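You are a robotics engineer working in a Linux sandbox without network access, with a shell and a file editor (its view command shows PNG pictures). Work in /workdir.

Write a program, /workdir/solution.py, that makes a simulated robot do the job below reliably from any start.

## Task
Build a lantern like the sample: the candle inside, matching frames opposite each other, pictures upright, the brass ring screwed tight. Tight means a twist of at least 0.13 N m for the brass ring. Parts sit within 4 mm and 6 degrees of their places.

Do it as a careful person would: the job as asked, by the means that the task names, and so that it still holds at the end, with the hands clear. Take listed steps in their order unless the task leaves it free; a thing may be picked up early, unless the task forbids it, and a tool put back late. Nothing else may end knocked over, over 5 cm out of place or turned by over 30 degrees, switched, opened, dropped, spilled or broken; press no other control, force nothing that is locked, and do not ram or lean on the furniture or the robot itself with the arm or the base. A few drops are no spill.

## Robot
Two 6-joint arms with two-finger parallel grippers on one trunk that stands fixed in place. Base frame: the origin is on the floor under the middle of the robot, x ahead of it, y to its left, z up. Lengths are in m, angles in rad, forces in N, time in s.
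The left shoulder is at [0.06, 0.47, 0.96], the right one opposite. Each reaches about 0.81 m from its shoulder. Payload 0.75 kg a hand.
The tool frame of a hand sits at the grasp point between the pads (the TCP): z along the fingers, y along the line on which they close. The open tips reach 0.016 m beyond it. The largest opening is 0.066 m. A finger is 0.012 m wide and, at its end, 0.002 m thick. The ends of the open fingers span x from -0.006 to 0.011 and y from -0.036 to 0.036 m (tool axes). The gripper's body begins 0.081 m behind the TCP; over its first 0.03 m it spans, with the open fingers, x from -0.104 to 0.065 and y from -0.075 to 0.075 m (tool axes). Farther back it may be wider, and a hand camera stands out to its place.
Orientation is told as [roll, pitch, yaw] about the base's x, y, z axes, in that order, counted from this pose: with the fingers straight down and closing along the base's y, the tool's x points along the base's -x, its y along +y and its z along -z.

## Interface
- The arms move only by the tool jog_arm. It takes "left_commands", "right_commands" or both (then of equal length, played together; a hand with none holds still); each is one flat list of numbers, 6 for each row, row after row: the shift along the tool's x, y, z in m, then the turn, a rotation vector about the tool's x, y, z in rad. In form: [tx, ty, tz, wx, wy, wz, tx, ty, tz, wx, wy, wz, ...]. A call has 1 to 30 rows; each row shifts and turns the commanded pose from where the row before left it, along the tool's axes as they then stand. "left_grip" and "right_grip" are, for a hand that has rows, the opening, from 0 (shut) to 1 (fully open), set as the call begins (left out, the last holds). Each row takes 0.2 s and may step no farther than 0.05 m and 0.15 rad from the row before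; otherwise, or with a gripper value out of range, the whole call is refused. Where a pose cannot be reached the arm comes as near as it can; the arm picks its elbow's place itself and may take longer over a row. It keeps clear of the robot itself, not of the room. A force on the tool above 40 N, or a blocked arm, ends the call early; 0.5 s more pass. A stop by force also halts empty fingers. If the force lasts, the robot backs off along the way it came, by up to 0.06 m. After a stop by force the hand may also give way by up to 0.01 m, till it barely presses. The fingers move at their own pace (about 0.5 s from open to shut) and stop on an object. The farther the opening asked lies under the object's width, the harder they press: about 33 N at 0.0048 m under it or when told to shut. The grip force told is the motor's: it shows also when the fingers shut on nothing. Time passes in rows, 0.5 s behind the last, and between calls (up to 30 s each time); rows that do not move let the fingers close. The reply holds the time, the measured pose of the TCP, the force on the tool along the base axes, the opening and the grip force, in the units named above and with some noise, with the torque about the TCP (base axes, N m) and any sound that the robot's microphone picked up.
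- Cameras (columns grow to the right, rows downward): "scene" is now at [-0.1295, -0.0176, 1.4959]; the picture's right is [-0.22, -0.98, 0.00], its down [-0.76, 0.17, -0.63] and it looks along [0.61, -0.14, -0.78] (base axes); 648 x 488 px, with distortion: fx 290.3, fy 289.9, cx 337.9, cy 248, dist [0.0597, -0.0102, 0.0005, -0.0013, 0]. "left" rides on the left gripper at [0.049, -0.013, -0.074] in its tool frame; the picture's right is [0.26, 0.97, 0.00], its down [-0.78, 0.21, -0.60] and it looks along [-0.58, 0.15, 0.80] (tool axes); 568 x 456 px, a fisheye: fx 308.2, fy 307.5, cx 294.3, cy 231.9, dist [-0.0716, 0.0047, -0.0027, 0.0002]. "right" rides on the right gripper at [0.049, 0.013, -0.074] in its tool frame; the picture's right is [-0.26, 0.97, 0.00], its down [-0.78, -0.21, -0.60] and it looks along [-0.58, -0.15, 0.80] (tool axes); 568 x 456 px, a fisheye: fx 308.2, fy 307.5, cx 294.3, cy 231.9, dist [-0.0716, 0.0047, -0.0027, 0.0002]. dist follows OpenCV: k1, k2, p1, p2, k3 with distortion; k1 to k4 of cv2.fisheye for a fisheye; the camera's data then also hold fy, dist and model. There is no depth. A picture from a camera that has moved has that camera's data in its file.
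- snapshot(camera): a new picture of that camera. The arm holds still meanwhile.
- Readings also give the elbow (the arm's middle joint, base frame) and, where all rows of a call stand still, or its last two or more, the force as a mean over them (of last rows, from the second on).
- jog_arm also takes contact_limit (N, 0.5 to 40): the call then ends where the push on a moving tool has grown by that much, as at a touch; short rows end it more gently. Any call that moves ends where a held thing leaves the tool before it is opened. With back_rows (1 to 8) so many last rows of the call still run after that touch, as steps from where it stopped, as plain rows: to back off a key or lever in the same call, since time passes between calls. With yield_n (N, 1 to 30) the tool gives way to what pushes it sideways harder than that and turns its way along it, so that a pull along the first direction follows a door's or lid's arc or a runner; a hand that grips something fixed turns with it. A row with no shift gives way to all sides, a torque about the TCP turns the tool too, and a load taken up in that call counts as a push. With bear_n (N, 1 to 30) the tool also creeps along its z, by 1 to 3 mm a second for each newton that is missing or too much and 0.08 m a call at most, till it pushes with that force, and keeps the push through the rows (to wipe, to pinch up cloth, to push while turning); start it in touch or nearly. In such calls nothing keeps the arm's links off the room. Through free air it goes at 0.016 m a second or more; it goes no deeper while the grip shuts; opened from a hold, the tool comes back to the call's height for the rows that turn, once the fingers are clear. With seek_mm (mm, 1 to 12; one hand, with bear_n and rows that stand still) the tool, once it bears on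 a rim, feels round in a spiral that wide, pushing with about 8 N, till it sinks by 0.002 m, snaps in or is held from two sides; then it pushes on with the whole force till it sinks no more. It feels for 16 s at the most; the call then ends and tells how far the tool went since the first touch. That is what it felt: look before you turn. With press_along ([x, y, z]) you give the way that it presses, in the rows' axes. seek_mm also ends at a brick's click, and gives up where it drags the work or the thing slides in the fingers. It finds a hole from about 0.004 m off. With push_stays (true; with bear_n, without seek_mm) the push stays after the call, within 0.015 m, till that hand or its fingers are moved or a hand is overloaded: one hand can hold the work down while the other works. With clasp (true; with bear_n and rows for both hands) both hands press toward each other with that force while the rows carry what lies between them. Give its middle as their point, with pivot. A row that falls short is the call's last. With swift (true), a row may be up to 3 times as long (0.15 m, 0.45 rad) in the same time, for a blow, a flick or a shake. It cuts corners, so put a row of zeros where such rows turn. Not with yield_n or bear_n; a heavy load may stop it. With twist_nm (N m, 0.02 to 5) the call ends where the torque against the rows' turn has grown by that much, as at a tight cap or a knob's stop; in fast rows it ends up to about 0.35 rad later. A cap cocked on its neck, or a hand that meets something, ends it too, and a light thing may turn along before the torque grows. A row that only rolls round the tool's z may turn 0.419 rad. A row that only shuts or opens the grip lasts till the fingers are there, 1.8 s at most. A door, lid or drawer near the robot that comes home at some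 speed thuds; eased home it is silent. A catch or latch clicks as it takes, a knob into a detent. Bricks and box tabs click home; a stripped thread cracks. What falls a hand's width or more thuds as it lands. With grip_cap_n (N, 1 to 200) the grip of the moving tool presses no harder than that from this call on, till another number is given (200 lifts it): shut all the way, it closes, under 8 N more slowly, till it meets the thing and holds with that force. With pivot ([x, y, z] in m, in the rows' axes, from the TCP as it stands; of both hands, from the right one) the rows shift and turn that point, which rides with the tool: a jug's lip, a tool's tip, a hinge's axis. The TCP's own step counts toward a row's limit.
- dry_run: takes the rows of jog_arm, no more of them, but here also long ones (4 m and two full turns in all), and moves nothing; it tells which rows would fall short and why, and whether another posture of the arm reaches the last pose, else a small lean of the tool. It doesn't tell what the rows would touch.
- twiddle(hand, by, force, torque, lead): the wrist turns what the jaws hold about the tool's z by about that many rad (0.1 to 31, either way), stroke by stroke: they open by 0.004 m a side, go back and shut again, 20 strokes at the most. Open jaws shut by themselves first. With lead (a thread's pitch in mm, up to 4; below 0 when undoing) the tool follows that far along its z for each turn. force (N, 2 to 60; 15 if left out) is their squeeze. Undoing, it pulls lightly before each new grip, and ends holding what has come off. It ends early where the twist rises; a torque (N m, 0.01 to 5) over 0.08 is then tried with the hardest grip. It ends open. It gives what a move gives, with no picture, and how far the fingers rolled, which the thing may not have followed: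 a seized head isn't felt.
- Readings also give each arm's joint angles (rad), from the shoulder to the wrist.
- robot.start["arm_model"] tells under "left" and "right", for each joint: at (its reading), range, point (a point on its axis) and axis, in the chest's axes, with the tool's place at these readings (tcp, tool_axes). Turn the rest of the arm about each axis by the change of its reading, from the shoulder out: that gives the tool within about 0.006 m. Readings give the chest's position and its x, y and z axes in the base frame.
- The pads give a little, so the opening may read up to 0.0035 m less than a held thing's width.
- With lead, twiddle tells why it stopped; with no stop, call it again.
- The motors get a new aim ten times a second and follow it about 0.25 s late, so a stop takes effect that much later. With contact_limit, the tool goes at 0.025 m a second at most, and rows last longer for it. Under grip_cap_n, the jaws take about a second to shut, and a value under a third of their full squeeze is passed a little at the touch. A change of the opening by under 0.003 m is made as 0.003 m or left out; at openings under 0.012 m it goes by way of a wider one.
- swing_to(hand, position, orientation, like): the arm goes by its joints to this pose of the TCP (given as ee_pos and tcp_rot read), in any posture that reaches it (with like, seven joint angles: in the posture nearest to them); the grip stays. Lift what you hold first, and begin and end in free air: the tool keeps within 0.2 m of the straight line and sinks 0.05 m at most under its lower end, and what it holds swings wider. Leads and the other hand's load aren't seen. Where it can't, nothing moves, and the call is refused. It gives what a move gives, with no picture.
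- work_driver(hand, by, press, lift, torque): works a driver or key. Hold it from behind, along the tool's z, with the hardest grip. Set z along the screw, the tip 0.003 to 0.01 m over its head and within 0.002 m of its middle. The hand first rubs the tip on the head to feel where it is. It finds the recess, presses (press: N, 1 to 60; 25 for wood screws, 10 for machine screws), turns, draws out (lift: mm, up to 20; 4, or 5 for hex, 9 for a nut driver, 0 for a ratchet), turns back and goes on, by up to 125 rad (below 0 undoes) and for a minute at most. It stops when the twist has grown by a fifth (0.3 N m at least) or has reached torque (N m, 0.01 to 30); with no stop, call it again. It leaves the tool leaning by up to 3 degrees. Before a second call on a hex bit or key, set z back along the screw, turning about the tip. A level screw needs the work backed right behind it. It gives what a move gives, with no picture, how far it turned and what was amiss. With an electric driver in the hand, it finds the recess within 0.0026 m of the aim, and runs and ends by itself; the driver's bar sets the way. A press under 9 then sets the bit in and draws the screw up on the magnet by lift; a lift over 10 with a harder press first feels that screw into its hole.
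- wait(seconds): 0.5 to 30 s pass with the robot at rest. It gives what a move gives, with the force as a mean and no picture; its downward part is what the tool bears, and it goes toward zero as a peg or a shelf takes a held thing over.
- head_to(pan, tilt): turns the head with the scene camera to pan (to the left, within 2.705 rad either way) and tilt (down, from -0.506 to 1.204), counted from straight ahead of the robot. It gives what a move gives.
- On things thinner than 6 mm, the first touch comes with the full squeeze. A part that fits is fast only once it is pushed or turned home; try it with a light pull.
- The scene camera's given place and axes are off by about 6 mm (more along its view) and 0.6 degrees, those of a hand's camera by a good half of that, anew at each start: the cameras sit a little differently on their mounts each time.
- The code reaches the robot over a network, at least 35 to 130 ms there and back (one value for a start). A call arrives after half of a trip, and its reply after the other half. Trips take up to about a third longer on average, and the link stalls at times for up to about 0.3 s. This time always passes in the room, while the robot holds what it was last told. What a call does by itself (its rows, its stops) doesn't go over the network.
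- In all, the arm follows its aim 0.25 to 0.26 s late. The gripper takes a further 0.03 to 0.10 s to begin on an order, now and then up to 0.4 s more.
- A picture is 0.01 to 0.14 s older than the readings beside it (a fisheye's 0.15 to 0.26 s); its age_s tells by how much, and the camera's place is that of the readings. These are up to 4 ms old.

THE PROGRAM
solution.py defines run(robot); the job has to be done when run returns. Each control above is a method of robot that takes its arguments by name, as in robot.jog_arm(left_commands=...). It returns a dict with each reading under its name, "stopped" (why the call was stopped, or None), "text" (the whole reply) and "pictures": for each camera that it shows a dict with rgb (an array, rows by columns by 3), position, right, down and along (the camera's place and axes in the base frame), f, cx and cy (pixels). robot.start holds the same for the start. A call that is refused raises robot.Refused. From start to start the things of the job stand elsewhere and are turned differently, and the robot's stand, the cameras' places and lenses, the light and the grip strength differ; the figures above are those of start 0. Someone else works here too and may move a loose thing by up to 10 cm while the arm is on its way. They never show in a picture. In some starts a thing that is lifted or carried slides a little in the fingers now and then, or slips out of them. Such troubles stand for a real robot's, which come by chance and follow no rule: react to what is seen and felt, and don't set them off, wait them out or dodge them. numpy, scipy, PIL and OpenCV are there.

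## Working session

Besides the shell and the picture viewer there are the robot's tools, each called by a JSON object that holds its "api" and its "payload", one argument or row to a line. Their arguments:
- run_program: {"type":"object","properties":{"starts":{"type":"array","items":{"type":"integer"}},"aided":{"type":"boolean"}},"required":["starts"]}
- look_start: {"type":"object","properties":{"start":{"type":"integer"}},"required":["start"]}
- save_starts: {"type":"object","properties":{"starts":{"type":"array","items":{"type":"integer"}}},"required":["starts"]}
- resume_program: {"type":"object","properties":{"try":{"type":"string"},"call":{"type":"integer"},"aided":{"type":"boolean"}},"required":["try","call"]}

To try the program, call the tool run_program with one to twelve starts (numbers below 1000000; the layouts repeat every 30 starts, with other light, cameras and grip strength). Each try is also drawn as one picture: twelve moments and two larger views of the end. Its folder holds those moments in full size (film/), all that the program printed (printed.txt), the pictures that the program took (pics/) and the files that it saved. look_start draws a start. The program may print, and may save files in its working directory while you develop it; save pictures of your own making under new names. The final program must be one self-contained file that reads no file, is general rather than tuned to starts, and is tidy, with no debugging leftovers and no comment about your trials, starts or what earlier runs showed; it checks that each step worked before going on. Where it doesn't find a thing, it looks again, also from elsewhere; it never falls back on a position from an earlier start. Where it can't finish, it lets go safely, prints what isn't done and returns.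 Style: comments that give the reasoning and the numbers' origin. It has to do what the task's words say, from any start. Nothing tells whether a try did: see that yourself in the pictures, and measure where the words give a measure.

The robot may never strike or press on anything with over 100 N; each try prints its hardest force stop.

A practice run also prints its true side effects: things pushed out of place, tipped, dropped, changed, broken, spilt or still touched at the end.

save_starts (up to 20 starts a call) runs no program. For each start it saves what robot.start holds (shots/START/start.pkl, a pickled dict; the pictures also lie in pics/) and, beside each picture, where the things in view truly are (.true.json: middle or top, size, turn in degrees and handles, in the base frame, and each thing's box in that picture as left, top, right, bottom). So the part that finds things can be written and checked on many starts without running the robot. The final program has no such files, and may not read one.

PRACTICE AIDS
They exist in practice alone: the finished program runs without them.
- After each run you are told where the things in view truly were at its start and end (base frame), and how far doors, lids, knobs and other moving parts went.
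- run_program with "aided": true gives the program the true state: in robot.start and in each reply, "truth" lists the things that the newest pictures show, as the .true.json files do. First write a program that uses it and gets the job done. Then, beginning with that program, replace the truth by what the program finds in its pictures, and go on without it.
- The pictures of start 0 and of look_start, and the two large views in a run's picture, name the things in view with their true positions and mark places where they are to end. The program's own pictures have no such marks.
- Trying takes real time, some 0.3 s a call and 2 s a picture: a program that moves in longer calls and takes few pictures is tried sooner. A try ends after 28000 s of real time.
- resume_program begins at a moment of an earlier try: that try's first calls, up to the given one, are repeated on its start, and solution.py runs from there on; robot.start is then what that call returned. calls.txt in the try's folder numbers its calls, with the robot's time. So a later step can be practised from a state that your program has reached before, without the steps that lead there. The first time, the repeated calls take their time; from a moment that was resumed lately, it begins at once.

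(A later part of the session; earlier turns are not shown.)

{"api": "run_program", "payload": {
  "starts": [200,202,203,204,206,207,208,212,214,217,218,222]
}}

```text
start 200: the program ran to its end; ended at 1306 s after 908 calls; force stops 0; side effects: none; picture: runs/027_start200/film.png
truly, at the start (base frame, m): lantern base middle [0.475, -0.059, 0.763], turned -102.0 degrees; square post middle [0.412, 0.099, 0.815], turned -87.0 degrees; tree frame middle [0.407, 0.192, 0.814], turned -87.0 degrees; square post middle [0.464, 0.101, 0.815], turned -87.0 degrees; tree frame middle [0.459, 0.194, 0.814], turned -87.0 degrees; square post middle [0.516, 0.104, 0.815], turned -87.0 degrees; star frame middle [0.511, 0.197, 0.814], turned -87.0 degrees; square post middle [0.568, 0.107, 0.815], turned -87.0 degrees; star frame middle [0.563, 0.199, 0.814], turned -87.0 degrees; cream candle middle [0.525, -0.237, 0.786], turned 119.0 degrees; lantern roof middle [0.489, -0.346, 0.789], turned -94.0 degrees; brass ring middle [0.44, -0.21, 0.764], turned -99.0 degrees; slotted board middle [0.487, 0.161, 0.759], turned -87.0 degrees; lantern parts tray middle [0.492, -0.306, 0.755], turned -94.0 degrees
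truly, at the end (base frame, m): lantern base middle [0.423, -0.029, 0.763], turned -99.0 degrees; tree frame middle [0.414, -0.078, 0.821], turned -9.0 degrees; square post middle [0.366, -0.07, 0.822], turned 171.0 degrees; tree frame middle [0.431, 0.02, 0.821], turned -9.0 degrees; square post middle [0.481, 0.012, 0.822], turned -99.0 degrees; star frame middle [0.472, -0.038, 0.821], turned -99.0 degrees; square post middle [0.382, 0.028, 0.822], turned -99.0 degrees; star frame middle [0.374, -0.021, 0.821], turned -99.0 degrees; lantern roof middle [0.422, -0.029, 0.905], turned -9.0 degrees; brass ring middle [0.422, -0.029, 0.954], turned 74.0 degrees; lantern parts tray middle [0.488, -0.307, 0.755], turned -94.0 degrees; sample lantern middle [0.528, -0.552, 0.877], turned -94.0 degrees; slotted board middle [0.486, 0.161, 0.759], turned -87.0 degrees
truly, parts that move: lower right frame tab turns from 0 (shut) to 100 (open) degrees: -0 at the start, -0 to -0 on the way, -0 at the end; bottom left frame tab turns from 0 (shut) to 100 (open) degrees: 92 at the start, 92 to 92 on the way, 92 at the end; lower left frame tab turns from 0 (shut) to 100 (open) degrees: 92 at the start, 92 to 92 on the way, 92 at the end; bottom right frame tab turns from 0 (shut) to 100 (open) degrees: -0 at the start, -0 to -0 on the way, -0 at the end
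Trying again: the right arm was stopped on its way.
Trying again: the right arm was stopped on its way.
The lantern is built.

start 202: the program ran to its end; ended at 1248 s after 831 calls; force stops 0; side effects: none; picture: runs/027_start202/film.png
truly, at the start (base frame, m): lantern base middle [0.468, -0.008, 0.763], turned -86.0 degrees; square post middle [0.416, 0.144, 0.815], turned -88.0 degrees; tree frame middle [0.413, 0.237, 0.814], turned -88.0 degrees; square post middle [0.468, 0.146, 0.815], turned -88.0 degrees; tree frame middle [0.465, 0.239, 0.814], turned -88.0 degrees; square post middle [0.52, 0.147, 0.815], turned -88.0 degrees; star frame middle [0.517, 0.24, 0.814], turned -88.0 degrees; square post middle [0.572, 0.149, 0.815], turned -88.0 degrees; star frame middle [0.569, 0.242, 0.814], turned -88.0 degrees; cream candle middle [0.529, -0.167, 0.786], turned -89.0 degrees; lantern roof middle [0.492, -0.293, 0.789], turned -89.0 degrees; brass ring middle [0.415, -0.177, 0.764], turned -165.0 degrees; lantern parts tray middle [0.491, -0.253, 0.755], turned -89.0 degrees; masking tape scrap middle [0.626, -0.268, 0.751], turned 131.0 degrees; slotted board middle [0.492, 0.205, 0.759], turned -88.0 degrees
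truly, at the end (base frame, m): lantern base middle [0.422, 0.018, 0.763], turned -98.0 degrees; tree frame middle [0.415, -0.032, 0.821], turned -8.0 degrees; square post middle [0.366, -0.024, 0.822], turned 172.0 degrees; tree frame middle [0.429, 0.067, 0.821], turned -9.0 degrees; square post middle [0.479, 0.059, 0.822], turned -98.0 degrees; star frame middle [0.472, 0.01, 0.821], turned -99.0 degrees; square post middle [0.38, 0.075, 0.822], turned -98.0 degrees; star frame middle [0.373, 0.025, 0.821], turned -98.0 degrees; cream candle middle [0.422, 0.017, 0.794], turned -88.0 degrees; lantern roof middle [0.422, 0.019, 0.905], turned -9.0 degrees; brass ring middle [0.422, 0.019, 0.954], turned -111.0 degrees; sample lantern middle [0.473, -0.488, 0.877], turned -75.0 degrees; lantern parts tray middle [0.487, -0.255, 0.755], turned -89.0 degrees; slotted board middle [0.492, 0.204, 0.759], turned -88.0 degrees
truly, parts that move: bottom right frame tab turns from 0 (shut) to 100 (open) degrees: -0 at the start, -0 to -0 on the way, -0 at the end; bottom left frame tab turns from 0 (shut) to 100 (open) degrees: 92 at the start, 92 to 92 on the way, 92 at the end; lower left frame tab turns from 0 (shut) to 100 (open) degrees: 92 at the start, 92 to 92 on the way, 92 at the end; lower right frame tab turns from 0 (shut) to 100 (open) degrees: -0 at the start, -0 to -0 on the way, -0 at the end
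The lantern is built.

start 203: the program ran to its end; ended at 1118 s after 803 calls; force stops 0; side effects: none; picture: runs/027_start203/film.png
truly, at the start (base frame, m): lantern base middle [0.33, 0.023, 0.763], turned 170.0 degrees; square post middle [0.257, 0.254, 0.815], turned -92.0 degrees; tree frame middle [0.26, 0.347, 0.814], turned -92.0 degrees; square post middle [0.309, 0.252, 0.815], turned -92.0 degrees; tree frame middle [0.312, 0.345, 0.814], turned -92.0 degrees; square post middle [0.361, 0.25, 0.815], turned -92.0 degrees; star frame middle [0.364, 0.343, 0.814], turned -92.0 degrees; square post middle [0.413, 0.248, 0.815], turned -92.0 degrees; star frame middle [0.416, 0.341, 0.814], turned -92.0 degrees; cream candle middle [0.376, -0.12, 0.786], turned -88.0 degrees; lantern roof middle [0.341, -0.246, 0.789], turned -88.0 degrees; brass ring middle [0.296, -0.123, 0.78], turned -88.0 degrees; slotted board middle [0.337, 0.309, 0.759], turned -92.0 degrees; masking tape scrap middle [0.493, 0.321, 0.752], turned -155.0 degrees; lantern parts tray middle [0.339, -0.206, 0.755], turned -88.0 degrees; masking tape scrap middle [0.476, -0.218, 0.751], turned 131.0 degrees
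truly, at the end (base frame, m): lantern base middle [0.324, 0.05, 0.763], turned 170.0 degrees; tree frame middle [0.316, 0.001, 0.821], turned -10.0 degrees; square post middle [0.266, 0.009, 0.822], turned 170.0 degrees; tree frame middle [0.332, 0.1, 0.821], turned -10.0 degrees; square post middle [0.382, 0.091, 0.822], turned -100.0 degrees; star frame middle [0.373, 0.042, 0.821], turned -100.0 degrees; square post middle [0.283, 0.108, 0.822], turned 169.0 degrees; star frame middle [0.275, 0.059, 0.821], turned -100.0 degrees; cream candle middle [0.323, 0.05, 0.794], turned -91.0 degrees; lantern roof middle [0.324, 0.049, 0.905], turned -10.0 degrees; brass ring middle [0.324, 0.049, 0.954], turned 60.0 degrees; sample lantern middle [0.311, -0.446, 0.877], turned -75.0 degrees; slotted board middle [0.337, 0.309, 0.759], turned -92.0 degrees; lantern parts tray middle [0.338, -0.209, 0.755], turned -88.0 degrees; masking tape scrap middle [0.493, 0.321, 0.752], turned -155.0 degrees; masking tape scrap middle [0.476, -0.218, 0.751], turned 131.0 degrees
truly, parts that move: lower left frame tab turns from 0 (shut) to 100 (open) degrees: 92 at the start, 92 to 92 on the way, 92 at the end; bottom right frame tab turns from 0 (shut) to 100 (open) degrees: -0 at the start, -0 to -0 on the way, -0 at the end; bottom left frame tab turns from 0 (shut) to 100 (open) degrees: 92 at the start, 92 to 92 on the way, 92 at the end
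The lantern is built.

start 204: the program ran to its end; ended at 1192 s after 801 calls; force stops 0; side effects: none; picture: runs/027_start204/film.png
truly, at the start (base frame, m): lantern base middle [0.396, 0.024, 0.763], turned -23.0 degrees; square post middle [0.323, 0.194, 0.815], turned -97.0 degrees; tree frame middle [0.335, 0.287, 0.814], turned -97.0 degrees; square post middle [0.375, 0.188, 0.815], turned -97.0 degrees; tree frame middle [0.386, 0.28, 0.814], turned -97.0 degrees; square post middle [0.426, 0.181, 0.815], turned -97.0 degrees; star frame middle [0.438, 0.274, 0.814], turned -97.0 degrees; square post middle [0.478, 0.175, 0.815], turned -97.0 degrees; star frame middle [0.49, 0.267, 0.814], turned -97.0 degrees; cream candle middle [0.453, -0.145, 0.786], turned -98.0 degrees; lantern roof middle [0.397, -0.263, 0.789], turned -98.0 degrees; brass ring middle [0.374, -0.134, 0.78], turned -98.0 degrees; slotted board middle [0.408, 0.242, 0.759], turned -97.0 degrees; masking tape scrap middle [0.543, 0.271, 0.752], turned -155.0 degrees; lantern parts tray middle [0.402, -0.223, 0.755], turned -98.0 degrees; masking tape strip middle [0.632, 0.413, 0.762], its own corners [[0.568, 0.441, 0.75], [0.695, 0.432, 0.751], [0.695, 0.431, 0.774], [0.568, 0.441, 0.773]], 17% lying open
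truly, at the end (base frame, m): lantern base middle [0.331, 0.039, 0.763], turned -9.0 degrees; tree frame middle [0.323, -0.01, 0.821], turned -9.0 degrees; square post middle [0.274, -0.002, 0.822], turned 170.0 degrees; tree frame middle [0.339, 0.089, 0.821], turned -10.0 degrees; square post middle [0.389, 0.08, 0.822], turned -100.0 degrees; star frame middle [0.381, 0.031, 0.821], turned -99.0 degrees; square post middle [0.29, 0.097, 0.822], turned 170.0 degrees; star frame middle [0.282, 0.048, 0.821], turned -100.0 degrees; cream candle middle [0.332, 0.039, 0.794], turned -88.0 degrees; lantern roof middle [0.332, 0.04, 0.905], turned -9.0 degrees; brass ring middle [0.332, 0.04, 0.954], turned 73.0 degrees; sample lantern middle [0.383, -0.499, 0.877], turned -73.0 degrees; slotted board middle [0.408, 0.242, 0.759], turned -97.0 degrees; lantern parts tray middle [0.397, -0.234, 0.755], turned -101.0 degrees; masking tape scrap middle [0.526, -0.268, 0.751], turned 131.0 degrees; masking tape scrap middle [0.543, 0.271, 0.752], turned -155.0 degrees
truly, parts that move: bottom left frame tab turns from 0 (shut) to 100 (open) degrees: 92 at the start, 92 to 92 on the way, 92 at the end; bottom right frame tab turns from 0 (shut) to 100 (open) degrees: -0 at the start, -0 to -0 on the way, -0 at the end; lower right frame tab turns from 0 (shut) to 100 (open) degrees: -0 at the start, -0 to -0 on the way, -0 at the end; lower left frame tab turns from 0 (shut) to 100 (open) degrees: 92 at the start, 92 to 92 on the way, 92 at the end
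Trying again: the frames are not two pairs.
The lantern is built.

start 206: the program ran to its end; ended at 1200 s after 849 calls; force stops 0; side effects: none; picture: runs/027_start206/film.png
truly, at the start (base frame, m): lantern base middle [0.374, -0.011, 0.763], turned 32.0 degrees; square post middle [0.273, 0.173, 0.815], turned -86.0 degrees; tree frame middle [0.267, 0.266, 0.814], turned -86.0 degrees; square post middle [0.325, 0.177, 0.815], turned -86.0 degrees; tree frame middle [0.319, 0.269, 0.814], turned -86.0 degrees; square post middle [0.377, 0.18, 0.815], turned -86.0 degrees; star frame middle [0.371, 0.273, 0.814], turned -86.0 degrees; square post middle [0.429, 0.183, 0.815], turned -86.0 degrees; star frame middle [0.423, 0.276, 0.814], turned -86.0 degrees; cream candle middle [0.35, -0.17, 0.786], turned 109.0 degrees; lantern roof middle [0.333, -0.31, 0.789], turned -88.0 degrees; brass ring middle [0.289, -0.187, 0.78], turned -88.0 degrees; slotted board middle [0.347, 0.236, 0.759], turned -86.0 degrees; lantern parts tray middle [0.332, -0.27, 0.755], turned -88.0 degrees; masking tape scrap middle [0.493, 0.271, 0.752], turned -155.0 degrees; masking tape scrap middle [0.476, -0.268, 0.751], turned 131.0 degrees
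truly, at the end (base frame, m): lantern base middle [0.333, 0.037, 0.763], turned 80.0 degrees; tree frame middle [0.324, -0.013, 0.821], turned -10.0 degrees; square post middle [0.275, -0.004, 0.822], turned -100.0 degrees; tree frame middle [0.343, 0.085, 0.821], turned -10.0 degrees; square post middle [0.391, 0.077, 0.822], turned -10.0 degrees; star frame middle [0.383, 0.028, 0.821], turned -100.0 degrees; square post middle [0.293, 0.095, 0.822], turned 169.0 degrees; star frame middle [0.284, 0.045, 0.821], turned -100.0 degrees; cream candle middle [0.334, 0.036, 0.794], turned 121.0 degrees; lantern roof middle [0.333, 0.036, 0.905], turned -10.0 degrees; brass ring middle [0.333, 0.036, 0.954], turned 57.0 degrees; sample lantern middle [0.375, -0.527, 0.877], turned -68.0 degrees; lantern parts tray middle [0.33, -0.271, 0.755], turned -88.0 degrees; slotted board middle [0.348, 0.236, 0.759], turned -86.0 degrees; masking tape scrap middle [0.476, -0.268, 0.751], turned 131.0 degrees; masking tape scrap middle [0.493, 0.271, 0.752], turned -155.0 degrees
truly, parts that move: bottom right frame tab turns from 0 (shut) to 100 (open) degrees: -0 at the start, -0 to -0 on the way, -0 at the end; lower right frame tab turns from 0 (shut) to 100 (open) degrees: -0 at the start, -0 to -0 on the way, -0 at the end; bottom left frame tab turns from 0 (shut) to 100 (open) degrees: 92 at the start, 92 to 92 on the way, 92 at the end; lower left frame tab turns from 0 (shut) to 100 (open) degrees: 92 at the start, 92 to 92 on the way, 92 at the end
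Trying again: the candle is not where it was.
The lantern is built.

start 207: the program ran to its end; ended at 1245 s after 839 calls; force stops 0; side effects: none; picture: runs/027_start207/film.png
truly, at the start (base frame, m): lantern base middle [0.534, -0.004, 0.763], turned 160.0 degrees; square post middle [0.418, 0.149, 0.815], turned -90.0 degrees; tree frame middle [0.419, 0.242, 0.814], turned -90.0 degrees; square post middle [0.47, 0.149, 0.815], turned -90.0 degrees; tree frame middle [0.471, 0.242, 0.814], turned -90.0 degrees; square post middle [0.522, 0.149, 0.815], turned -90.0 degrees; star frame middle [0.523, 0.242, 0.814], turned -90.0 degrees; square post middle [0.574, 0.148, 0.815], turned -90.0 degrees; star frame middle [0.575, 0.241, 0.814], turned -90.0 degrees; cream candle middle [0.564, -0.198, 0.786], turned -179.0 degrees; lantern roof middle [0.491, -0.324, 0.789], turned -96.0 degrees; brass ring middle [0.465, -0.196, 0.78], turned -96.0 degrees; slotted board middle [0.497, 0.207, 0.759], turned -90.0 degrees; lantern parts tray middle [0.496, -0.284, 0.755], turned -96.0 degrees; masking tape scrap middle [0.643, 0.221, 0.752], turned -155.0 degrees; masking tape scrap middle [0.626, -0.318, 0.751], turned 131.0 degrees
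truly, at the end (base frame, m): lantern base middle [0.43, 0.034, 0.763], turned 171.0 degrees; tree frame middle [0.422, -0.015, 0.821], turned -9.0 degrees; square post middle [0.372, -0.007, 0.822], turned 171.0 degrees; tree frame middle [0.438, 0.084, 0.821], turned -9.0 degrees; square post middle [0.487, 0.075, 0.822], turned -99.0 degrees; star frame middle [0.479, 0.026, 0.821], turned -99.0 degrees; square post middle [0.388, 0.092, 0.822], turned -99.0 degrees; star frame middle [0.38, 0.043, 0.821], turned -99.0 degrees; cream candle middle [0.43, 0.034, 0.794], turned -149.0 degrees; lantern roof middle [0.43, 0.036, 0.905], turned -9.0 degrees; brass ring middle [0.43, 0.036, 0.954], turned 76.0 degrees; lantern parts tray middle [0.492, -0.286, 0.755], turned -97.0 degrees; slotted board middle [0.497, 0.207, 0.759], turned -90.0 degrees; sample lantern middle [0.52, -0.567, 0.877], turned -82.0 degrees
truly, parts that move: bottom right frame tab turns from 0 (shut) to 100 (open) degrees: -0 at the start, -0 to -0 on the way, -0 at the end; bottom left frame tab turns from 0 (shut) to 100 (open) degrees: 92 at the start, 92 to 92 on the way, 92 at the end; lower right frame tab turns from 0 (shut) to 100 (open) degrees: -0 at the start, -0 to -0 on the way, -0 at the end; lower left frame tab turns from 0 (shut) to 100 (open) degrees: 92 at the start, 92 to 92 on the way, 92 at the end
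Trying again: the candle does not sit in its place.
The lantern is built.

start 208: the program ran to its end; ended at 1281 s after 875 calls; force stops 0; side effects: none; picture: runs/027_start208/film.png
truly, at the start (base frame, m): lantern base middle [0.345, 0.009, 0.763], turned 154.0 degrees; square post middle [0.259, 0.2, 0.815], turned -99.0 degrees; tree frame middle [0.272, 0.292, 0.814], turned -99.0 degrees; square post middle [0.31, 0.192, 0.815], turned -99.0 degrees; tree frame middle [0.324, 0.284, 0.814], turned -99.0 degrees; square post middle [0.362, 0.184, 0.815], turned -99.0 degrees; star frame middle [0.375, 0.276, 0.814], turned -99.0 degrees; square post middle [0.413, 0.176, 0.815], turned -99.0 degrees; star frame middle [0.427, 0.268, 0.814], turned -99.0 degrees; cream candle middle [0.379, -0.157, 0.786], turned 80.0 degrees; lantern roof middle [0.363, -0.297, 0.789], turned -86.0 degrees; brass ring middle [0.264, -0.125, 0.759], turned -93.0 degrees; slotted board middle [0.344, 0.245, 0.759], turned -99.0 degrees; masking tape scrap middle [0.493, 0.271, 0.752], turned -155.0 degrees; lantern parts tray middle [0.361, -0.257, 0.755], turned -86.0 degrees; masking tape scrap middle [0.476, -0.268, 0.751], turned 131.0 degrees
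truly, at the end (base frame, m): lantern base middle [0.325, 0.037, 0.763], turned 170.0 degrees; tree frame middle [0.317, -0.013, 0.821], turned -10.0 degrees; square post middle [0.268, -0.003, 0.822], turned 170.0 degrees; tree frame middle [0.334, 0.086, 0.821], turned -10.0 degrees; square post middle [0.384, 0.077, 0.822], turned -100.0 degrees; star frame middle [0.374, 0.028, 0.821], turned -100.0 degrees; square post middle [0.285, 0.095, 0.822], turned 170.0 degrees; star frame middle [0.276, 0.046, 0.821], turned -100.0 degrees; cream candle middle [0.325, 0.037, 0.794], turned 91.0 degrees; lantern roof middle [0.326, 0.038, 0.905], turned -10.0 degrees; brass ring middle [0.326, 0.038, 0.954], turned 60.0 degrees; sample lantern middle [0.357, -0.508, 0.877], turned -109.0 degrees; lantern parts tray middle [0.356, -0.269, 0.755], turned -88.0 degrees; slotted board middle [0.344, 0.245, 0.759], turned -98.0 degrees; masking tape scrap middle [0.476, -0.268, 0.751], turned 131.0 degrees; masking tape scrap middle [0.493, 0.271, 0.752], turned -155.0 degrees
truly, parts that move: upper left frame tab turns from 0 (shut) to 100 (open) degrees: -0 at the start, -0 to -0 on the way, -0 at the end; bottom left frame tab turns from 0 (shut) to 100 (open) degrees: 92 at the start, 92 to 92 on the way, 92 at the end; bottom right frame tab turns from 0 (shut) to 100 (open) degrees: -0 at the start, -0 to -0 on the way, -0 at the end; lower right frame tab turns from 0 (shut) to 100 (open) degrees: -0 at the start, -0 to -0 on the way, -0 at the end; lower left frame tab turns from 0 (shut) to 100 (open) degrees: 92 at the start, 92 to 92 on the way, 92 at the end
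The lantern is built.

start 212: the program ran to its end; ended at 1295 s after 862 calls; force stops 0; side effects: none; picture: runs/027_start212/film.png
truly, at the start (base frame, m): lantern base middle [0.346, -0.104, 0.763], turned 64.0 degrees; square post middle [0.28, 0.079, 0.815], turned -91.0 degrees; tree frame middle [0.282, 0.172, 0.814], turned -91.0 degrees; square post middle [0.332, 0.078, 0.815], turned -91.0 degrees; tree frame middle [0.334, 0.171, 0.814], turned -91.0 degrees; square post middle [0.384, 0.077, 0.815], turned -91.0 degrees; star frame middle [0.386, 0.17, 0.814], turned -91.0 degrees; square post middle [0.436, 0.077, 0.815], turned -91.0 degrees; star frame middle [0.438, 0.17, 0.814], turned -91.0 degrees; cream candle middle [0.357, -0.262, 0.786], turned -102.0 degrees; lantern roof middle [0.351, -0.391, 0.789], turned -88.0 degrees; brass ring middle [0.461, -0.294, 0.759], turned 176.0 degrees; slotted board middle [0.359, 0.136, 0.759], turned -91.0 degrees; masking tape scrap middle [0.493, 0.171, 0.752], turned -155.0 degrees; lantern parts tray middle [0.349, -0.351, 0.755], turned -88.0 degrees; masking tape scrap middle [0.476, -0.368, 0.751], turned 131.0 degrees
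truly, at the end (base frame, m): lantern base middle [0.335, -0.05, 0.763], turned 79.0 degrees; tree frame middle [0.326, -0.1, 0.821], turned -11.0 degrees; square post middle [0.277, -0.089, 0.822], turned -101.0 degrees; tree frame middle [0.344, -0.001, 0.821], turned -11.0 degrees; square post middle [0.393, -0.011, 0.822], turned -101.0 degrees; star frame middle [0.384, -0.059, 0.821], turned -100.0 degrees; square post middle [0.294, 0.008, 0.822], turned -101.0 degrees; star frame middle [0.286, -0.041, 0.821], turned -101.0 degrees; cream candle middle [0.334, -0.05, 0.794], turned -82.0 degrees; lantern roof middle [0.334, -0.047, 0.905], turned -10.0 degrees; brass ring middle [0.334, -0.047, 0.954], turned -123.0 degrees; lantern parts tray middle [0.341, -0.35, 0.755], turned -88.0 degrees; masking tape scrap middle [0.476, -0.368, 0.751], turned 131.0 degrees; sample lantern middle [0.355, -0.618, 0.877], turned -80.0 degrees; slotted board middle [0.359, 0.136, 0.759], turned -91.0 degrees; masking tape scrap middle [0.493, 0.171, 0.752], turned -155.0 degrees
truly, parts that move: lower left frame tab turns from 0 (shut) to 100 (open) degrees: 92 at the start, 92 to 92 on the way, 92 at the end; bottom right frame tab turns from 0 (shut) to 100 (open) degrees: -0 at the start, -0 to -0 on the way, -0 at the end; lower right frame tab turns from 0 (shut) to 100 (open) degrees: -0 at the start, -0 to -0 on the way, -0 at the end; bottom left frame tab turns from 0 (shut) to 100 (open) degrees: 92 at the start, 92 to 92 on the way, 92 at the end; upper left frame tab turns from 0 (shut) to 100 (open) degrees: -0 at the start, -0 to -0 on the way, -0 at the end
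Trying again: the left arm was stopped on its way.
Trying again: the left arm was stopped on its way.
The lantern is built.

start 214: the program ran to its end; ended at 1242 s after 859 calls; force stops 0; side effects: none; picture: runs/027_start214/film.png
truly, at the start (base frame, m): lantern base middle [0.484, -0.103, 0.763], turned -21.0 degrees; square post middle [0.37, 0.058, 0.815], turned -96.0 degrees; tree frame middle [0.38, 0.15, 0.814], turned -96.0 degrees; square post middle [0.422, 0.052, 0.815], turned -96.0 degrees; tree frame middle [0.432, 0.145, 0.814], turned -96.0 degrees; square post middle [0.473, 0.046, 0.815], turned -96.0 degrees; star frame middle [0.484, 0.139, 0.814], turned -96.0 degrees; square post middle [0.525, 0.041, 0.815], turned -96.0 degrees; star frame middle [0.535, 0.133, 0.814], turned -96.0 degrees; cream candle middle [0.473, -0.27, 0.786], turned -89.0 degrees; lantern roof middle [0.435, -0.396, 0.789], turned -89.0 degrees; brass ring middle [0.361, -0.248, 0.766], turned 144.0 degrees; slotted board middle [0.454, 0.107, 0.759], turned -96.0 degrees; lantern parts tray middle [0.434, -0.356, 0.755], turned -89.0 degrees
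truly, at the end (base frame, m): lantern base middle [0.387, -0.064, 0.763], turned -10.0 degrees; tree frame middle [0.378, -0.113, 0.821], turned 170.0 degrees; square post middle [0.329, -0.104, 0.822], turned -100.0 degrees; tree frame middle [0.396, -0.015, 0.821], turned -10.0 degrees; square post middle [0.445, -0.024, 0.822], turned -101.0 degrees; star frame middle [0.436, -0.073, 0.821], turned -100.0 degrees; square post middle [0.347, -0.006, 0.822], turned 169.0 degrees; star frame middle [0.338, -0.055, 0.821], turned -100.0 degrees; lantern roof middle [0.387, -0.064, 0.905], turned -10.0 degrees; brass ring middle [0.387, -0.064, 0.954], turned 63.0 degrees; lantern parts tray middle [0.431, -0.355, 0.755], turned -89.0 degrees; sample lantern middle [0.417, -0.586, 0.877], turned -89.0 degrees; slotted board middle [0.454, 0.107, 0.759], turned -96.0 degrees; masking tape scrap middle [0.576, -0.368, 0.751], turned 131.0 degrees
truly, parts that move: lower right frame tab turns from 0 (shut) to 100 (open) degrees: -0 at the start, -0 to -0 on the way, -0 at the end; bottom right frame tab turns from 0 (shut) to 100 (open) degrees: -0 at the start, -0 to -0 on the way, -0 at the end; bottom left frame tab turns from 0 (shut) to 100 (open) degrees: 92 at the start, 92 to 92 on the way, 92 at the end; lower left frame tab turns from 0 (shut) to 100 (open) degrees: 92 at the start, 92 to 92 on the way, 92 at the end; upper left frame tab turns from 0 (shut) to 100 (open) degrees: -0 at the start, -0 to -0 on the way, -0 at the end
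The lantern is built.

start 217: the program ran to its end; ended at 1267 s after 862 calls; force stops 0; side effects: none; picture: runs/027_start217/film.png
truly, at the start (base frame, m): lantern base middle [0.416, -0.098, 0.763], turned 28.0 degrees; square post middle [0.379, 0.082, 0.815], turned -81.0 degrees; tree frame middle [0.364, 0.173, 0.814], turned -81.0 degrees; square post middle [0.43, 0.09, 0.815], turned -81.0 degrees; tree frame middle [0.415, 0.182, 0.814], turned -81.0 degrees; square post middle [0.482, 0.098, 0.815], turned -81.0 degrees; star frame middle [0.467, 0.19, 0.814], turned -81.0 degrees; square post middle [0.533, 0.106, 0.815], turned -81.0 degrees; star frame middle [0.518, 0.198, 0.814], turned -81.0 degrees; cream candle middle [0.438, -0.268, 0.786], turned 8.0 degrees; lantern roof middle [0.423, -0.398, 0.789], turned -89.0 degrees; brass ring middle [0.501, -0.263, 0.766], turned 39.0 degrees; slotted board middle [0.447, 0.151, 0.759], turned -81.0 degrees; masking tape scrap middle [0.593, 0.171, 0.752], turned -155.0 degrees; lantern parts tray middle [0.423, -0.358, 0.755], turned -89.0 degrees; masking tape strip middle [0.682, 0.313, 0.762], its own corners [[0.618, 0.341, 0.75], [0.745, 0.331, 0.751], [0.745, 0.331, 0.774], [0.618, 0.341, 0.773]], 17% lying open
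truly, at the end (base frame, m): lantern base middle [0.359, -0.049, 0.763], turned -9.0 degrees; square post middle [0.401, -0.106, 0.822], turned -99.0 degrees; tree frame middle [0.351, -0.099, 0.821], turned -9.0 degrees; square post middle [0.302, -0.091, 0.822], turned -99.0 degrees; tree frame middle [0.373, -0.001, 0.826], turned -9.0 degrees; square post middle [0.422, -0.009, 0.822], turned -9.0 degrees; star frame middle [0.409, -0.057, 0.821], turned -99.0 degrees; square post middle [0.318, 0.008, 0.822], turned -99.0 degrees; star frame middle [0.31, -0.041, 0.821], turned -99.0 degrees; cream candle middle [0.36, -0.05, 0.794], turned 27.0 degrees; lantern roof middle [0.432, -0.39, 0.789], turned -92.0 degrees; brass ring middle [0.432, -0.39, 0.838], turned -22.0 degrees; lantern parts tray middle [0.421, -0.354, 0.755], turned -88.0 degrees; slotted board middle [0.447, 0.151, 0.759], turned -81.0 degrees; sample lantern middle [0.496, -0.594, 0.877], turned -92.0 degrees; masking tape scrap middle [0.576, -0.368, 0.751], turned 131.0 degrees
truly, parts that move: upper left frame tab turns from 0 (shut) to 100 (open) degrees: -0 at the start, -0 to -0 on the way, -0 at the end; bottom right frame tab turns from 0 (shut) to 100 (open) degrees: -0 at the start, -0 to -0 on the way, -0 at the end; bottom left frame tab turns from 0 (shut) to 100 (open) degrees: 92 at the start, 92 to 92 on the way, 92 at the end; lower left frame tab turns from 0 (shut) to 100 (open) degrees: 92 at the start, 92 to 92 on the way, 92 at the end
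Trying again: the post is not where it was.
Trying again: no hand can get at the post.
Trying again: no hand can get at the post.
Trying again: no hand can get at the post.
Trying again: no hand can get at the post.
Trying again: no hand can get at the post.
Trying again: no hand can get at the post.
Trying again: no hand can get at the post.
Giving up: no hand can get at the post. Not in place: 1 roof, 1 post

start 218: the program ran to its end; ended at 1205 s after 847 calls; force stops 0; side effects: none; picture: runs/027_start218/film.png
truly, at the start (base frame, m): lantern base middle [0.524, 0.002, 0.763], turned -135.0 degrees; square post middle [0.416, 0.222, 0.815], turned -97.0 degrees; tree frame middle [0.428, 0.314, 0.814], turned -97.0 degrees; square post middle [0.468, 0.215, 0.815], turned -97.0 degrees; tree frame middle [0.48, 0.307, 0.814], turned -97.0 degrees; square post middle [0.52, 0.208, 0.815], turned -97.0 degrees; star frame middle [0.531, 0.301, 0.814], turned -97.0 degrees; square post middle [0.571, 0.202, 0.815], turned -97.0 degrees; star frame middle [0.583, 0.294, 0.814], turned -97.0 degrees; cream candle middle [0.522, -0.183, 0.786], turned -84.0 degrees; lantern roof middle [0.496, -0.311, 0.789], turned -84.0 degrees; brass ring middle [0.451, -0.185, 0.764], turned -16.0 degrees; slotted board middle [0.501, 0.269, 0.759], turned -97.0 degrees; masking tape scrap middle [0.643, 0.271, 0.752], turned -155.0 degrees; lantern parts tray middle [0.492, -0.272, 0.755], turned -84.0 degrees
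truly, at the end (base frame, m): lantern base middle [0.432, 0.043, 0.763], turned -99.0 degrees; tree frame middle [0.425, -0.006, 0.821], turned -9.0 degrees; square post middle [0.375, 0.002, 0.822], turned 171.0 degrees; tree frame middle [0.439, 0.093, 0.821], turned -9.0 degrees; square post middle [0.489, 0.085, 0.822], turned -99.0 degrees; star frame middle [0.481, 0.035, 0.821], turned -99.0 degrees; square post middle [0.39, 0.1, 0.822], turned -99.0 degrees; star frame middle [0.382, 0.051, 0.821], turned -98.0 degrees; cream candle middle [0.432, 0.043, 0.794], turned -65.0 degrees; lantern roof middle [0.431, 0.045, 0.905], turned -9.0 degrees; brass ring middle [0.431, 0.045, 0.954], turned -115.0 degrees; lantern parts tray middle [0.489, -0.272, 0.755], turned -85.0 degrees; sample lantern middle [0.524, -0.516, 0.877], turned -97.0 degrees; slotted board middle [0.501, 0.269, 0.759], turned -97.0 degrees
truly, parts that move: lower right frame tab turns from 0 (shut) to 100 (open) degrees: -0 at the start, -0 to -0 on the way, -0 at the end; bottom left frame tab turns from 0 (shut) to 100 (open) degrees: 92 at the start, 92 to 92 on the way, 92 at the end; bottom right frame tab turns from 0 (shut) to 100 (open) degrees: -0 at the start, -0 to -0 on the way, -0 at the end; lower left frame tab turns from 0 (shut) to 100 (open) degrees: 92 at the start, 92 to 92 on the way, 92 at the end
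Trying again: the jaws have missed the ring.
The lantern is built.

start 222: the program ran to its end; ended at 1145 s after 823 calls; force stops 0; side effects: none; picture: runs/027_start222/film.png
truly, at the start (base frame, m): lantern base middle [0.43, -0.089, 0.763], turned -8.0 degrees; square post middle [0.382, 0.084, 0.815], turned -89.0 degrees; tree frame middle [0.38, 0.177, 0.814], turned -89.0 degrees; square post middle [0.434, 0.085, 0.815], turned -89.0 degrees; tree frame middle [0.432, 0.178, 0.814], turned -89.0 degrees; square post middle [0.486, 0.087, 0.815], turned -89.0 degrees; star frame middle [0.484, 0.18, 0.814], turned -89.0 degrees; square post middle [0.538, 0.088, 0.815], turned -89.0 degrees; star frame middle [0.536, 0.181, 0.814], turned -89.0 degrees; cream candle middle [0.485, -0.274, 0.786], turned -93.0 degrees; lantern roof middle [0.439, -0.397, 0.789], turned -93.0 degrees; brass ring middle [0.433, -0.285, 0.764], turned 133.0 degrees; slotted board middle [0.459, 0.144, 0.759], turned -89.0 degrees; lantern parts tray middle [0.441, -0.357, 0.755], turned -93.0 degrees; masking tape scrap middle [0.593, 0.171, 0.752], turned -155.0 degrees; masking tape scrap middle [0.576, -0.368, 0.751], turned 131.0 degrees
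truly, at the end (base frame, m): lantern base middle [0.392, -0.043, 0.763], turned -10.0 degrees; tree frame middle [0.383, -0.092, 0.821], turned -10.0 degrees; square post middle [0.334, -0.084, 0.822], turned -100.0 degrees; tree frame middle [0.401, 0.006, 0.821], turned -10.0 degrees; square post middle [0.45, -0.003, 0.822], turned -100.0 degrees; star frame middle [0.441, -0.052, 0.821], turned -100.0 degrees; square post middle [0.351, 0.015, 0.822], turned 170.0 degrees; star frame middle [0.343, -0.034, 0.821], turned -100.0 degrees; lantern roof middle [0.391, -0.043, 0.905], turned -10.0 degrees; brass ring middle [0.391, -0.043, 0.954], turned 67.0 degrees; lantern parts tray middle [0.438, -0.356, 0.755], turned -93.0 degrees; sample lantern middle [0.427, -0.613, 0.877], turned -110.0 degrees; slotted board middle [0.458, 0.144, 0.759], turned -89.0 degrees; masking tape scrap middle [0.576, -0.368, 0.751], turned 131.0 degrees
truly, parts that move: bottom right frame tab turns from 0 (shut) to 100 (open) degrees: -0 at the start, -0 to -0 on the way, -0 at the end; bottom left frame tab turns from 0 (shut) to 100 (open) degrees: 92 at the start, 92 to 92 on the way, 92 at the end; lower left frame tab turns from 0 (shut) to 100 (open) degrees: 92 at the start, 92 to 92 on the way, 92 at the end; upper left frame tab turns from 0 (shut) to 100 (open) degrees: -0 at the start, -0 to -0 on the way, -0 at the end
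The lantern is built.
```

```bash
cd /workdir
ls runs/027_start217/pics | tail -32 | tr '\n' ' '; echo; tail -5 runs/027_start217/calls.txt | cut -c1-200; grep -n -i -E "stop|left the" runs/027_start2{00,12}/calls.txt | cut -c1-260
```

```text
854_right.json 854_right.png 859_left.json 859_left.png 868_left.json 868_left.png 870_right.json 870_right.png 876_left.json 876_left.png 878_right.json 878_right.png 885_left.json 885_left.png 887_right.json 887_right.png 897_left.json 897_left.png 899_right.json 899_right.png 903_right.json 903_right.png 906_right.json 906_right.png 909_right.json 909_right.png 912_right.json 912_right.png 918_right.json 918_right.png 921_right.json 921_right.png 
858 1237.2 s snapshot
859 1247.0 s jog_arm
860 1248.0 s wait
861 1248.1 s snapshot
862 1267.0 s jog_arm
```

View /workdir/runs/027_start217/film.png

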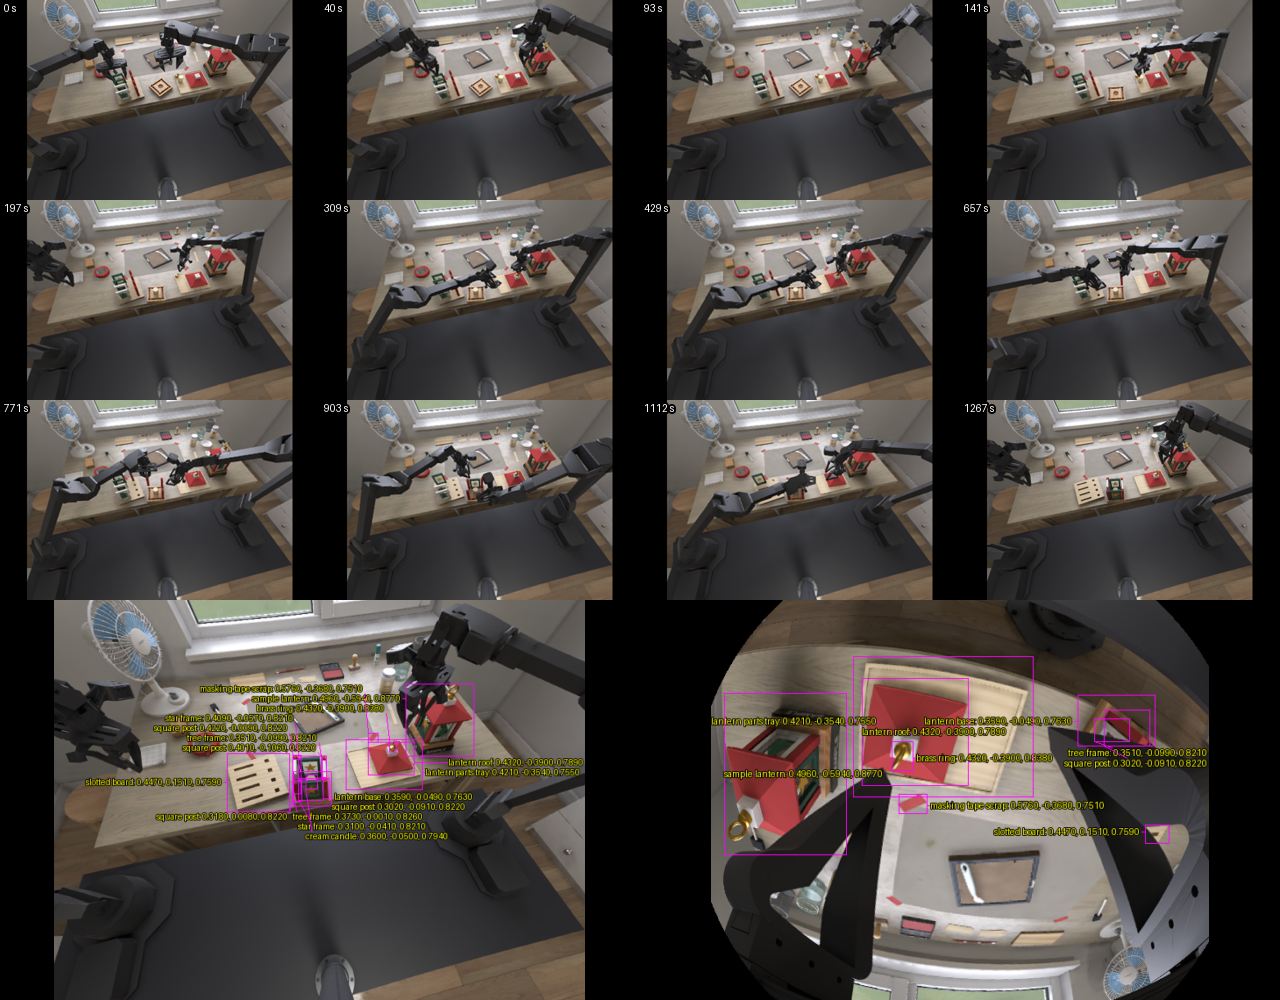

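```bash
cd /workdir && ls runs/027_start217/pics/*.png | tail -44 | xargs -n1 basename | tr '\n' ' '; echo; grep snapshot runs/027_start217/calls.txt | tail -44 | awk '{printf "%s@%s ", $1,$2}'; cat dev/mont.py | head -20; python3 - <<'E'
import cv2,numpy as np,glob
F=sorted(glob.glob('/workdir/runs/027_start217/pics/*.png'))
S=F[-8:-2]
ims=[cv2.imread(f) for f in S]
for im,f in zip(ims,S): cv2.putText(im,f.split('/')[-1],(5,20),0,.6,(0,255,255),2)
ims=[im[:400,60:540] for im in ims]
cv2.imwrite('/workdir/tmp/a.png',np.vstack([np.hstack(ims[:3]),np.hstack(ims[3:])]))
E
```

```text
694_right.png 704_left.png 706_right.png 711_left.png 720_left.png 722_right.png 727_left.png 729_right.png 737_left.png 739_right.png 756_left.png 758_right.png 763_left.png 773_left.png 775_right.png 780_left.png 782_right.png 789_left.png 791_right.png 801_left.png 803_right.png 815_left.png 817_right.png 826_left.png 828_right.png 838_left.png 840_right.png 852_left.png 854_right.png 859_left.png 868_left.png 870_right.png 876_left.png 878_right.png 885_left.png 887_right.png 897_left.png 899_right.png 903_right.png 906_right.png 909_right.png 912_right.png 918_right.png 921_right.png 
641@890.1 650@903.1 652@904.2 657@914.1 666@930.4 668@931.5 673@939.3 675@940.5 682@952.5 684@953.8 701@987.1 703@988.3 708@999.2 717@1016.0 719@1017.2 724@1025.2 726@1026.4 733@1038.5 735@1039.7 744@1055.3 746@1056.4 758@1079.2 760@1080.3 769@1096.2 771@1097.3 780@1113.0 782@1114.2 794@1133.0 796@1134.2 801@1145.7 810@1163.5 812@1164.7 817@1172.4 819@1173.6 826@1186.1 828@1187.2 838@1202.1 840@1203.3 844@1212.4 847@1217.0 850@1223.2 853@1227.8 858@1237.2 861@1248.1 import sys,pickle,numpy as np,cv2
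def mont(ims,cols):
    h=max(i.shape[0] for i in ims);w=max(i.shape[1] for i in ims)
    rows=(len(ims)+cols-1)//cols
    o=np.zeros((rows*h,cols*w,3),np.uint8)
    for k,i in enumerate(ims):
        o[(k//cols)*h:(k//cols)*h+i.shape[0],(k%cols)*w:(k%cols)*w+i.shape[1]]=i
    return o
if __name__=='__main__':
  for a in range(0,30,15):
    ims=[]
    for s in range(a,a+15):
        st=pickle.load(open(f'shots/{s}/start.pkl','rb'))
        im=st['pictures']['scene']['rgb'][110:350,100:560,::-1].copy()
        cv2.putText(im,str(s),(5,20),0,0.7,(0,255,255),2)
        ims.append(im)
    cv2.imwrite(f'tmp/m{a}.png',mont(ims,3))
```

```bash
cd /workdir && python3 - <<'E'
import cv2,numpy as np,glob
S=['803_right','828_right','840_right','854_right','903_right','906_right']
ims=[cv2.imread(f'/workdir/runs/027_start217/pics/{f}.png')[:330,100:480].copy() for f in S]
for im,f in zip(ims,S): cv2.putText(im,f,(5,20),0,.6,(0,255,255),2)
o=np.vstack([np.hstack(ims[:3]),np.hstack(ims[3:])])
cv2.imwrite('/workdir/tmp/a.png',cv2.resize(o,None,fx=1.3,fy=1.3,interpolation=cv2.INTER_CUBIC))
E
```

```text
(no output)
```

View /workdir/tmp/a.png

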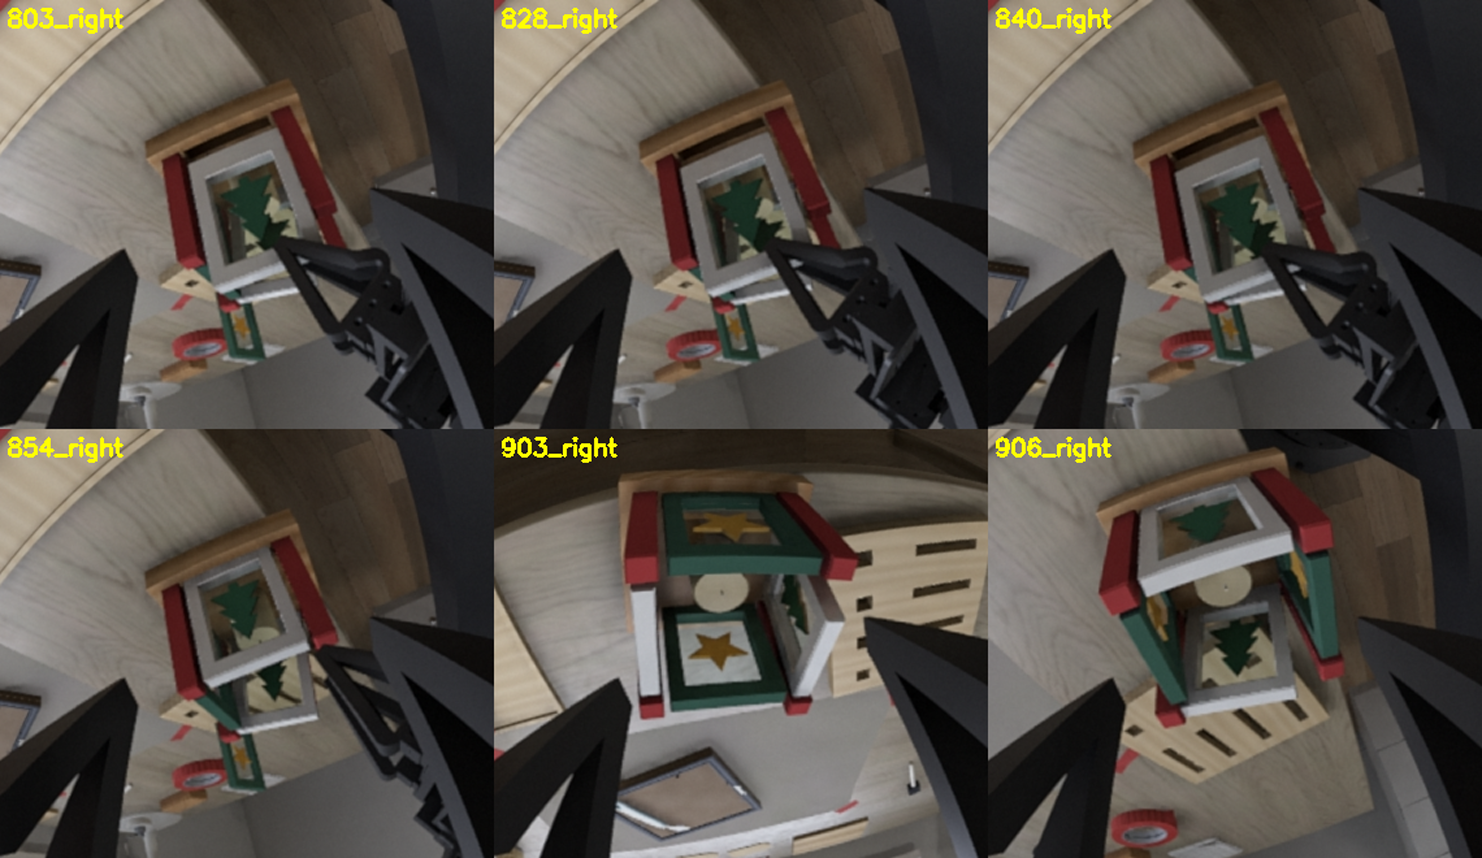

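```bash
cd /workdir && python3 - <<'E'
import cv2,numpy as np,glob
S=['729_right','739_right','758_right','727_left','737_left','756_left']
ims=[cv2.imread(f'/workdir/runs/027_start217/pics/{f}.png')[:330,100:480].copy() for f in S]
for im,f in zip(ims,S): cv2.putText(im,f,(5,20),0,.6,(0,255,255),2)
o=np.vstack([np.hstack(ims[:3]),np.hstack(ims[3:])])
cv2.imwrite('/workdir/tmp/a.png',cv2.resize(o,None,fx=1.3,fy=1.3,interpolation=cv2.INTER_CUBIC))
E
sed -n 684,703p runs/027_start217/calls.txt | tr '\n' ';'; cat runs/027_start217/pics/758_right.json | cut -c1-500; cat dev/restore.py | head -30
```

```text
684 953.8 s snapshot;685 957.1 s jog_arm;686 958.3 s jog_arm;687 959.5 s jog_arm;688 961.7 s jog_arm;689 963.1 s jog_arm;690 967.3 s jog_arm;691 969.1 s jog_arm;692 970.4 s jog_arm;693 974.6 s jog_arm;694 976.2 s jog_arm;695 977.6 s jog_arm;696 981.8 s jog_arm;697 983.0 s jog_arm;698 984.0 s jog_arm;699 986.0 s jog_arm;700 987.0 s wait;701 987.1 s snapshot;702 988.2 s wait;703 988.3 s snapshot;{"position": [0.2509, -0.2169, 0.9218], "right": [-0.7511, 0.5817, 0.3121], "down": [0.3022, -0.1174, 0.946], "along": [0.5869, 0.805, -0.0875], "f": 308.2, "cx": 294.3, "cy": 231.9, "fy": 307.5, "dist": [-0.0716, 0.0047, -0.0027, 0.0002], "model": "fisheye", "age_s": 0.187}

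# ---- development: rebuild the Job's beliefs from the log of an earlier try
def restore(job, run, call, L=None):
    import pickle
    L = L or pickle.load(open(f'/workdir/runs/{run}/log.pkl', 'rb'))[1]
    S = {'base':BASE,'post':POST,'white frame':FRAMES['white'],'green frame':FRAMES['green'],'candle':CANDLE,'roof':ROOF,'ring':RING,'board':BOARD,'sample':SAMPLE}
    D = {'ring': doubt(3, 3, 2, 5), 'candle': doubt(10, 3, 0.7, 0.01)}
    snaps = [i for i in range(len(L)) if 'things' in L[i][3]]
    i = next((i for i in snaps if i >= call), snaps[-1])
    for arm in job.link.arms:
        e = L[call - 1][3][arm.hand]
        arm.offsets, arm.mount, arm.q, arm.width = e['off'], e['mount'], e['q'], e['width']
        arm.goal, arm.aim, arm.way, arm.trim = e['goal'], e['aim'], e['way'], e['trim']
        middle, half = arm.band(arm.aim)
        arm.command = arm.fk(arm.aim - middle + arm.way * half)
    job.things = [Body(n, S[n], T.copy(), D.get(n, LOOSE)) for n, T, h in L[i][3]['things']]
    for t in job.things:
        if t.name in ('base', 'roof', 'ring', 'board', 'candle'): setattr(job, t.name, t)
    for t in job.things:
        if t.name in ('post', 'white frame', 'green frame', 'candle'):
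            if norm((inv(job.base.T) @ t.T)[:2, 3]) < .08: job.base.riders.append(t)
            elif t.name != 'candle' and norm((inv(job.board.T) @ t.T)[:2, 3]) < .11: job.board.riders.append(t)
        if t.name == 'ring' and norm((inv(job.roof.T) @ t.T)[:2, 3]) < .01: job.roof.riders.append(t)
    tray = max((job.roof.T @ quarter for quarter in QUARTERS), key=lambda T: T[0, 0])
    job.free_spots = [np.r_[carry(tray, (x, 0.125, 0))[:2], TRAY_FLOOR] for x in (0, 0.04, -0.04)]
```

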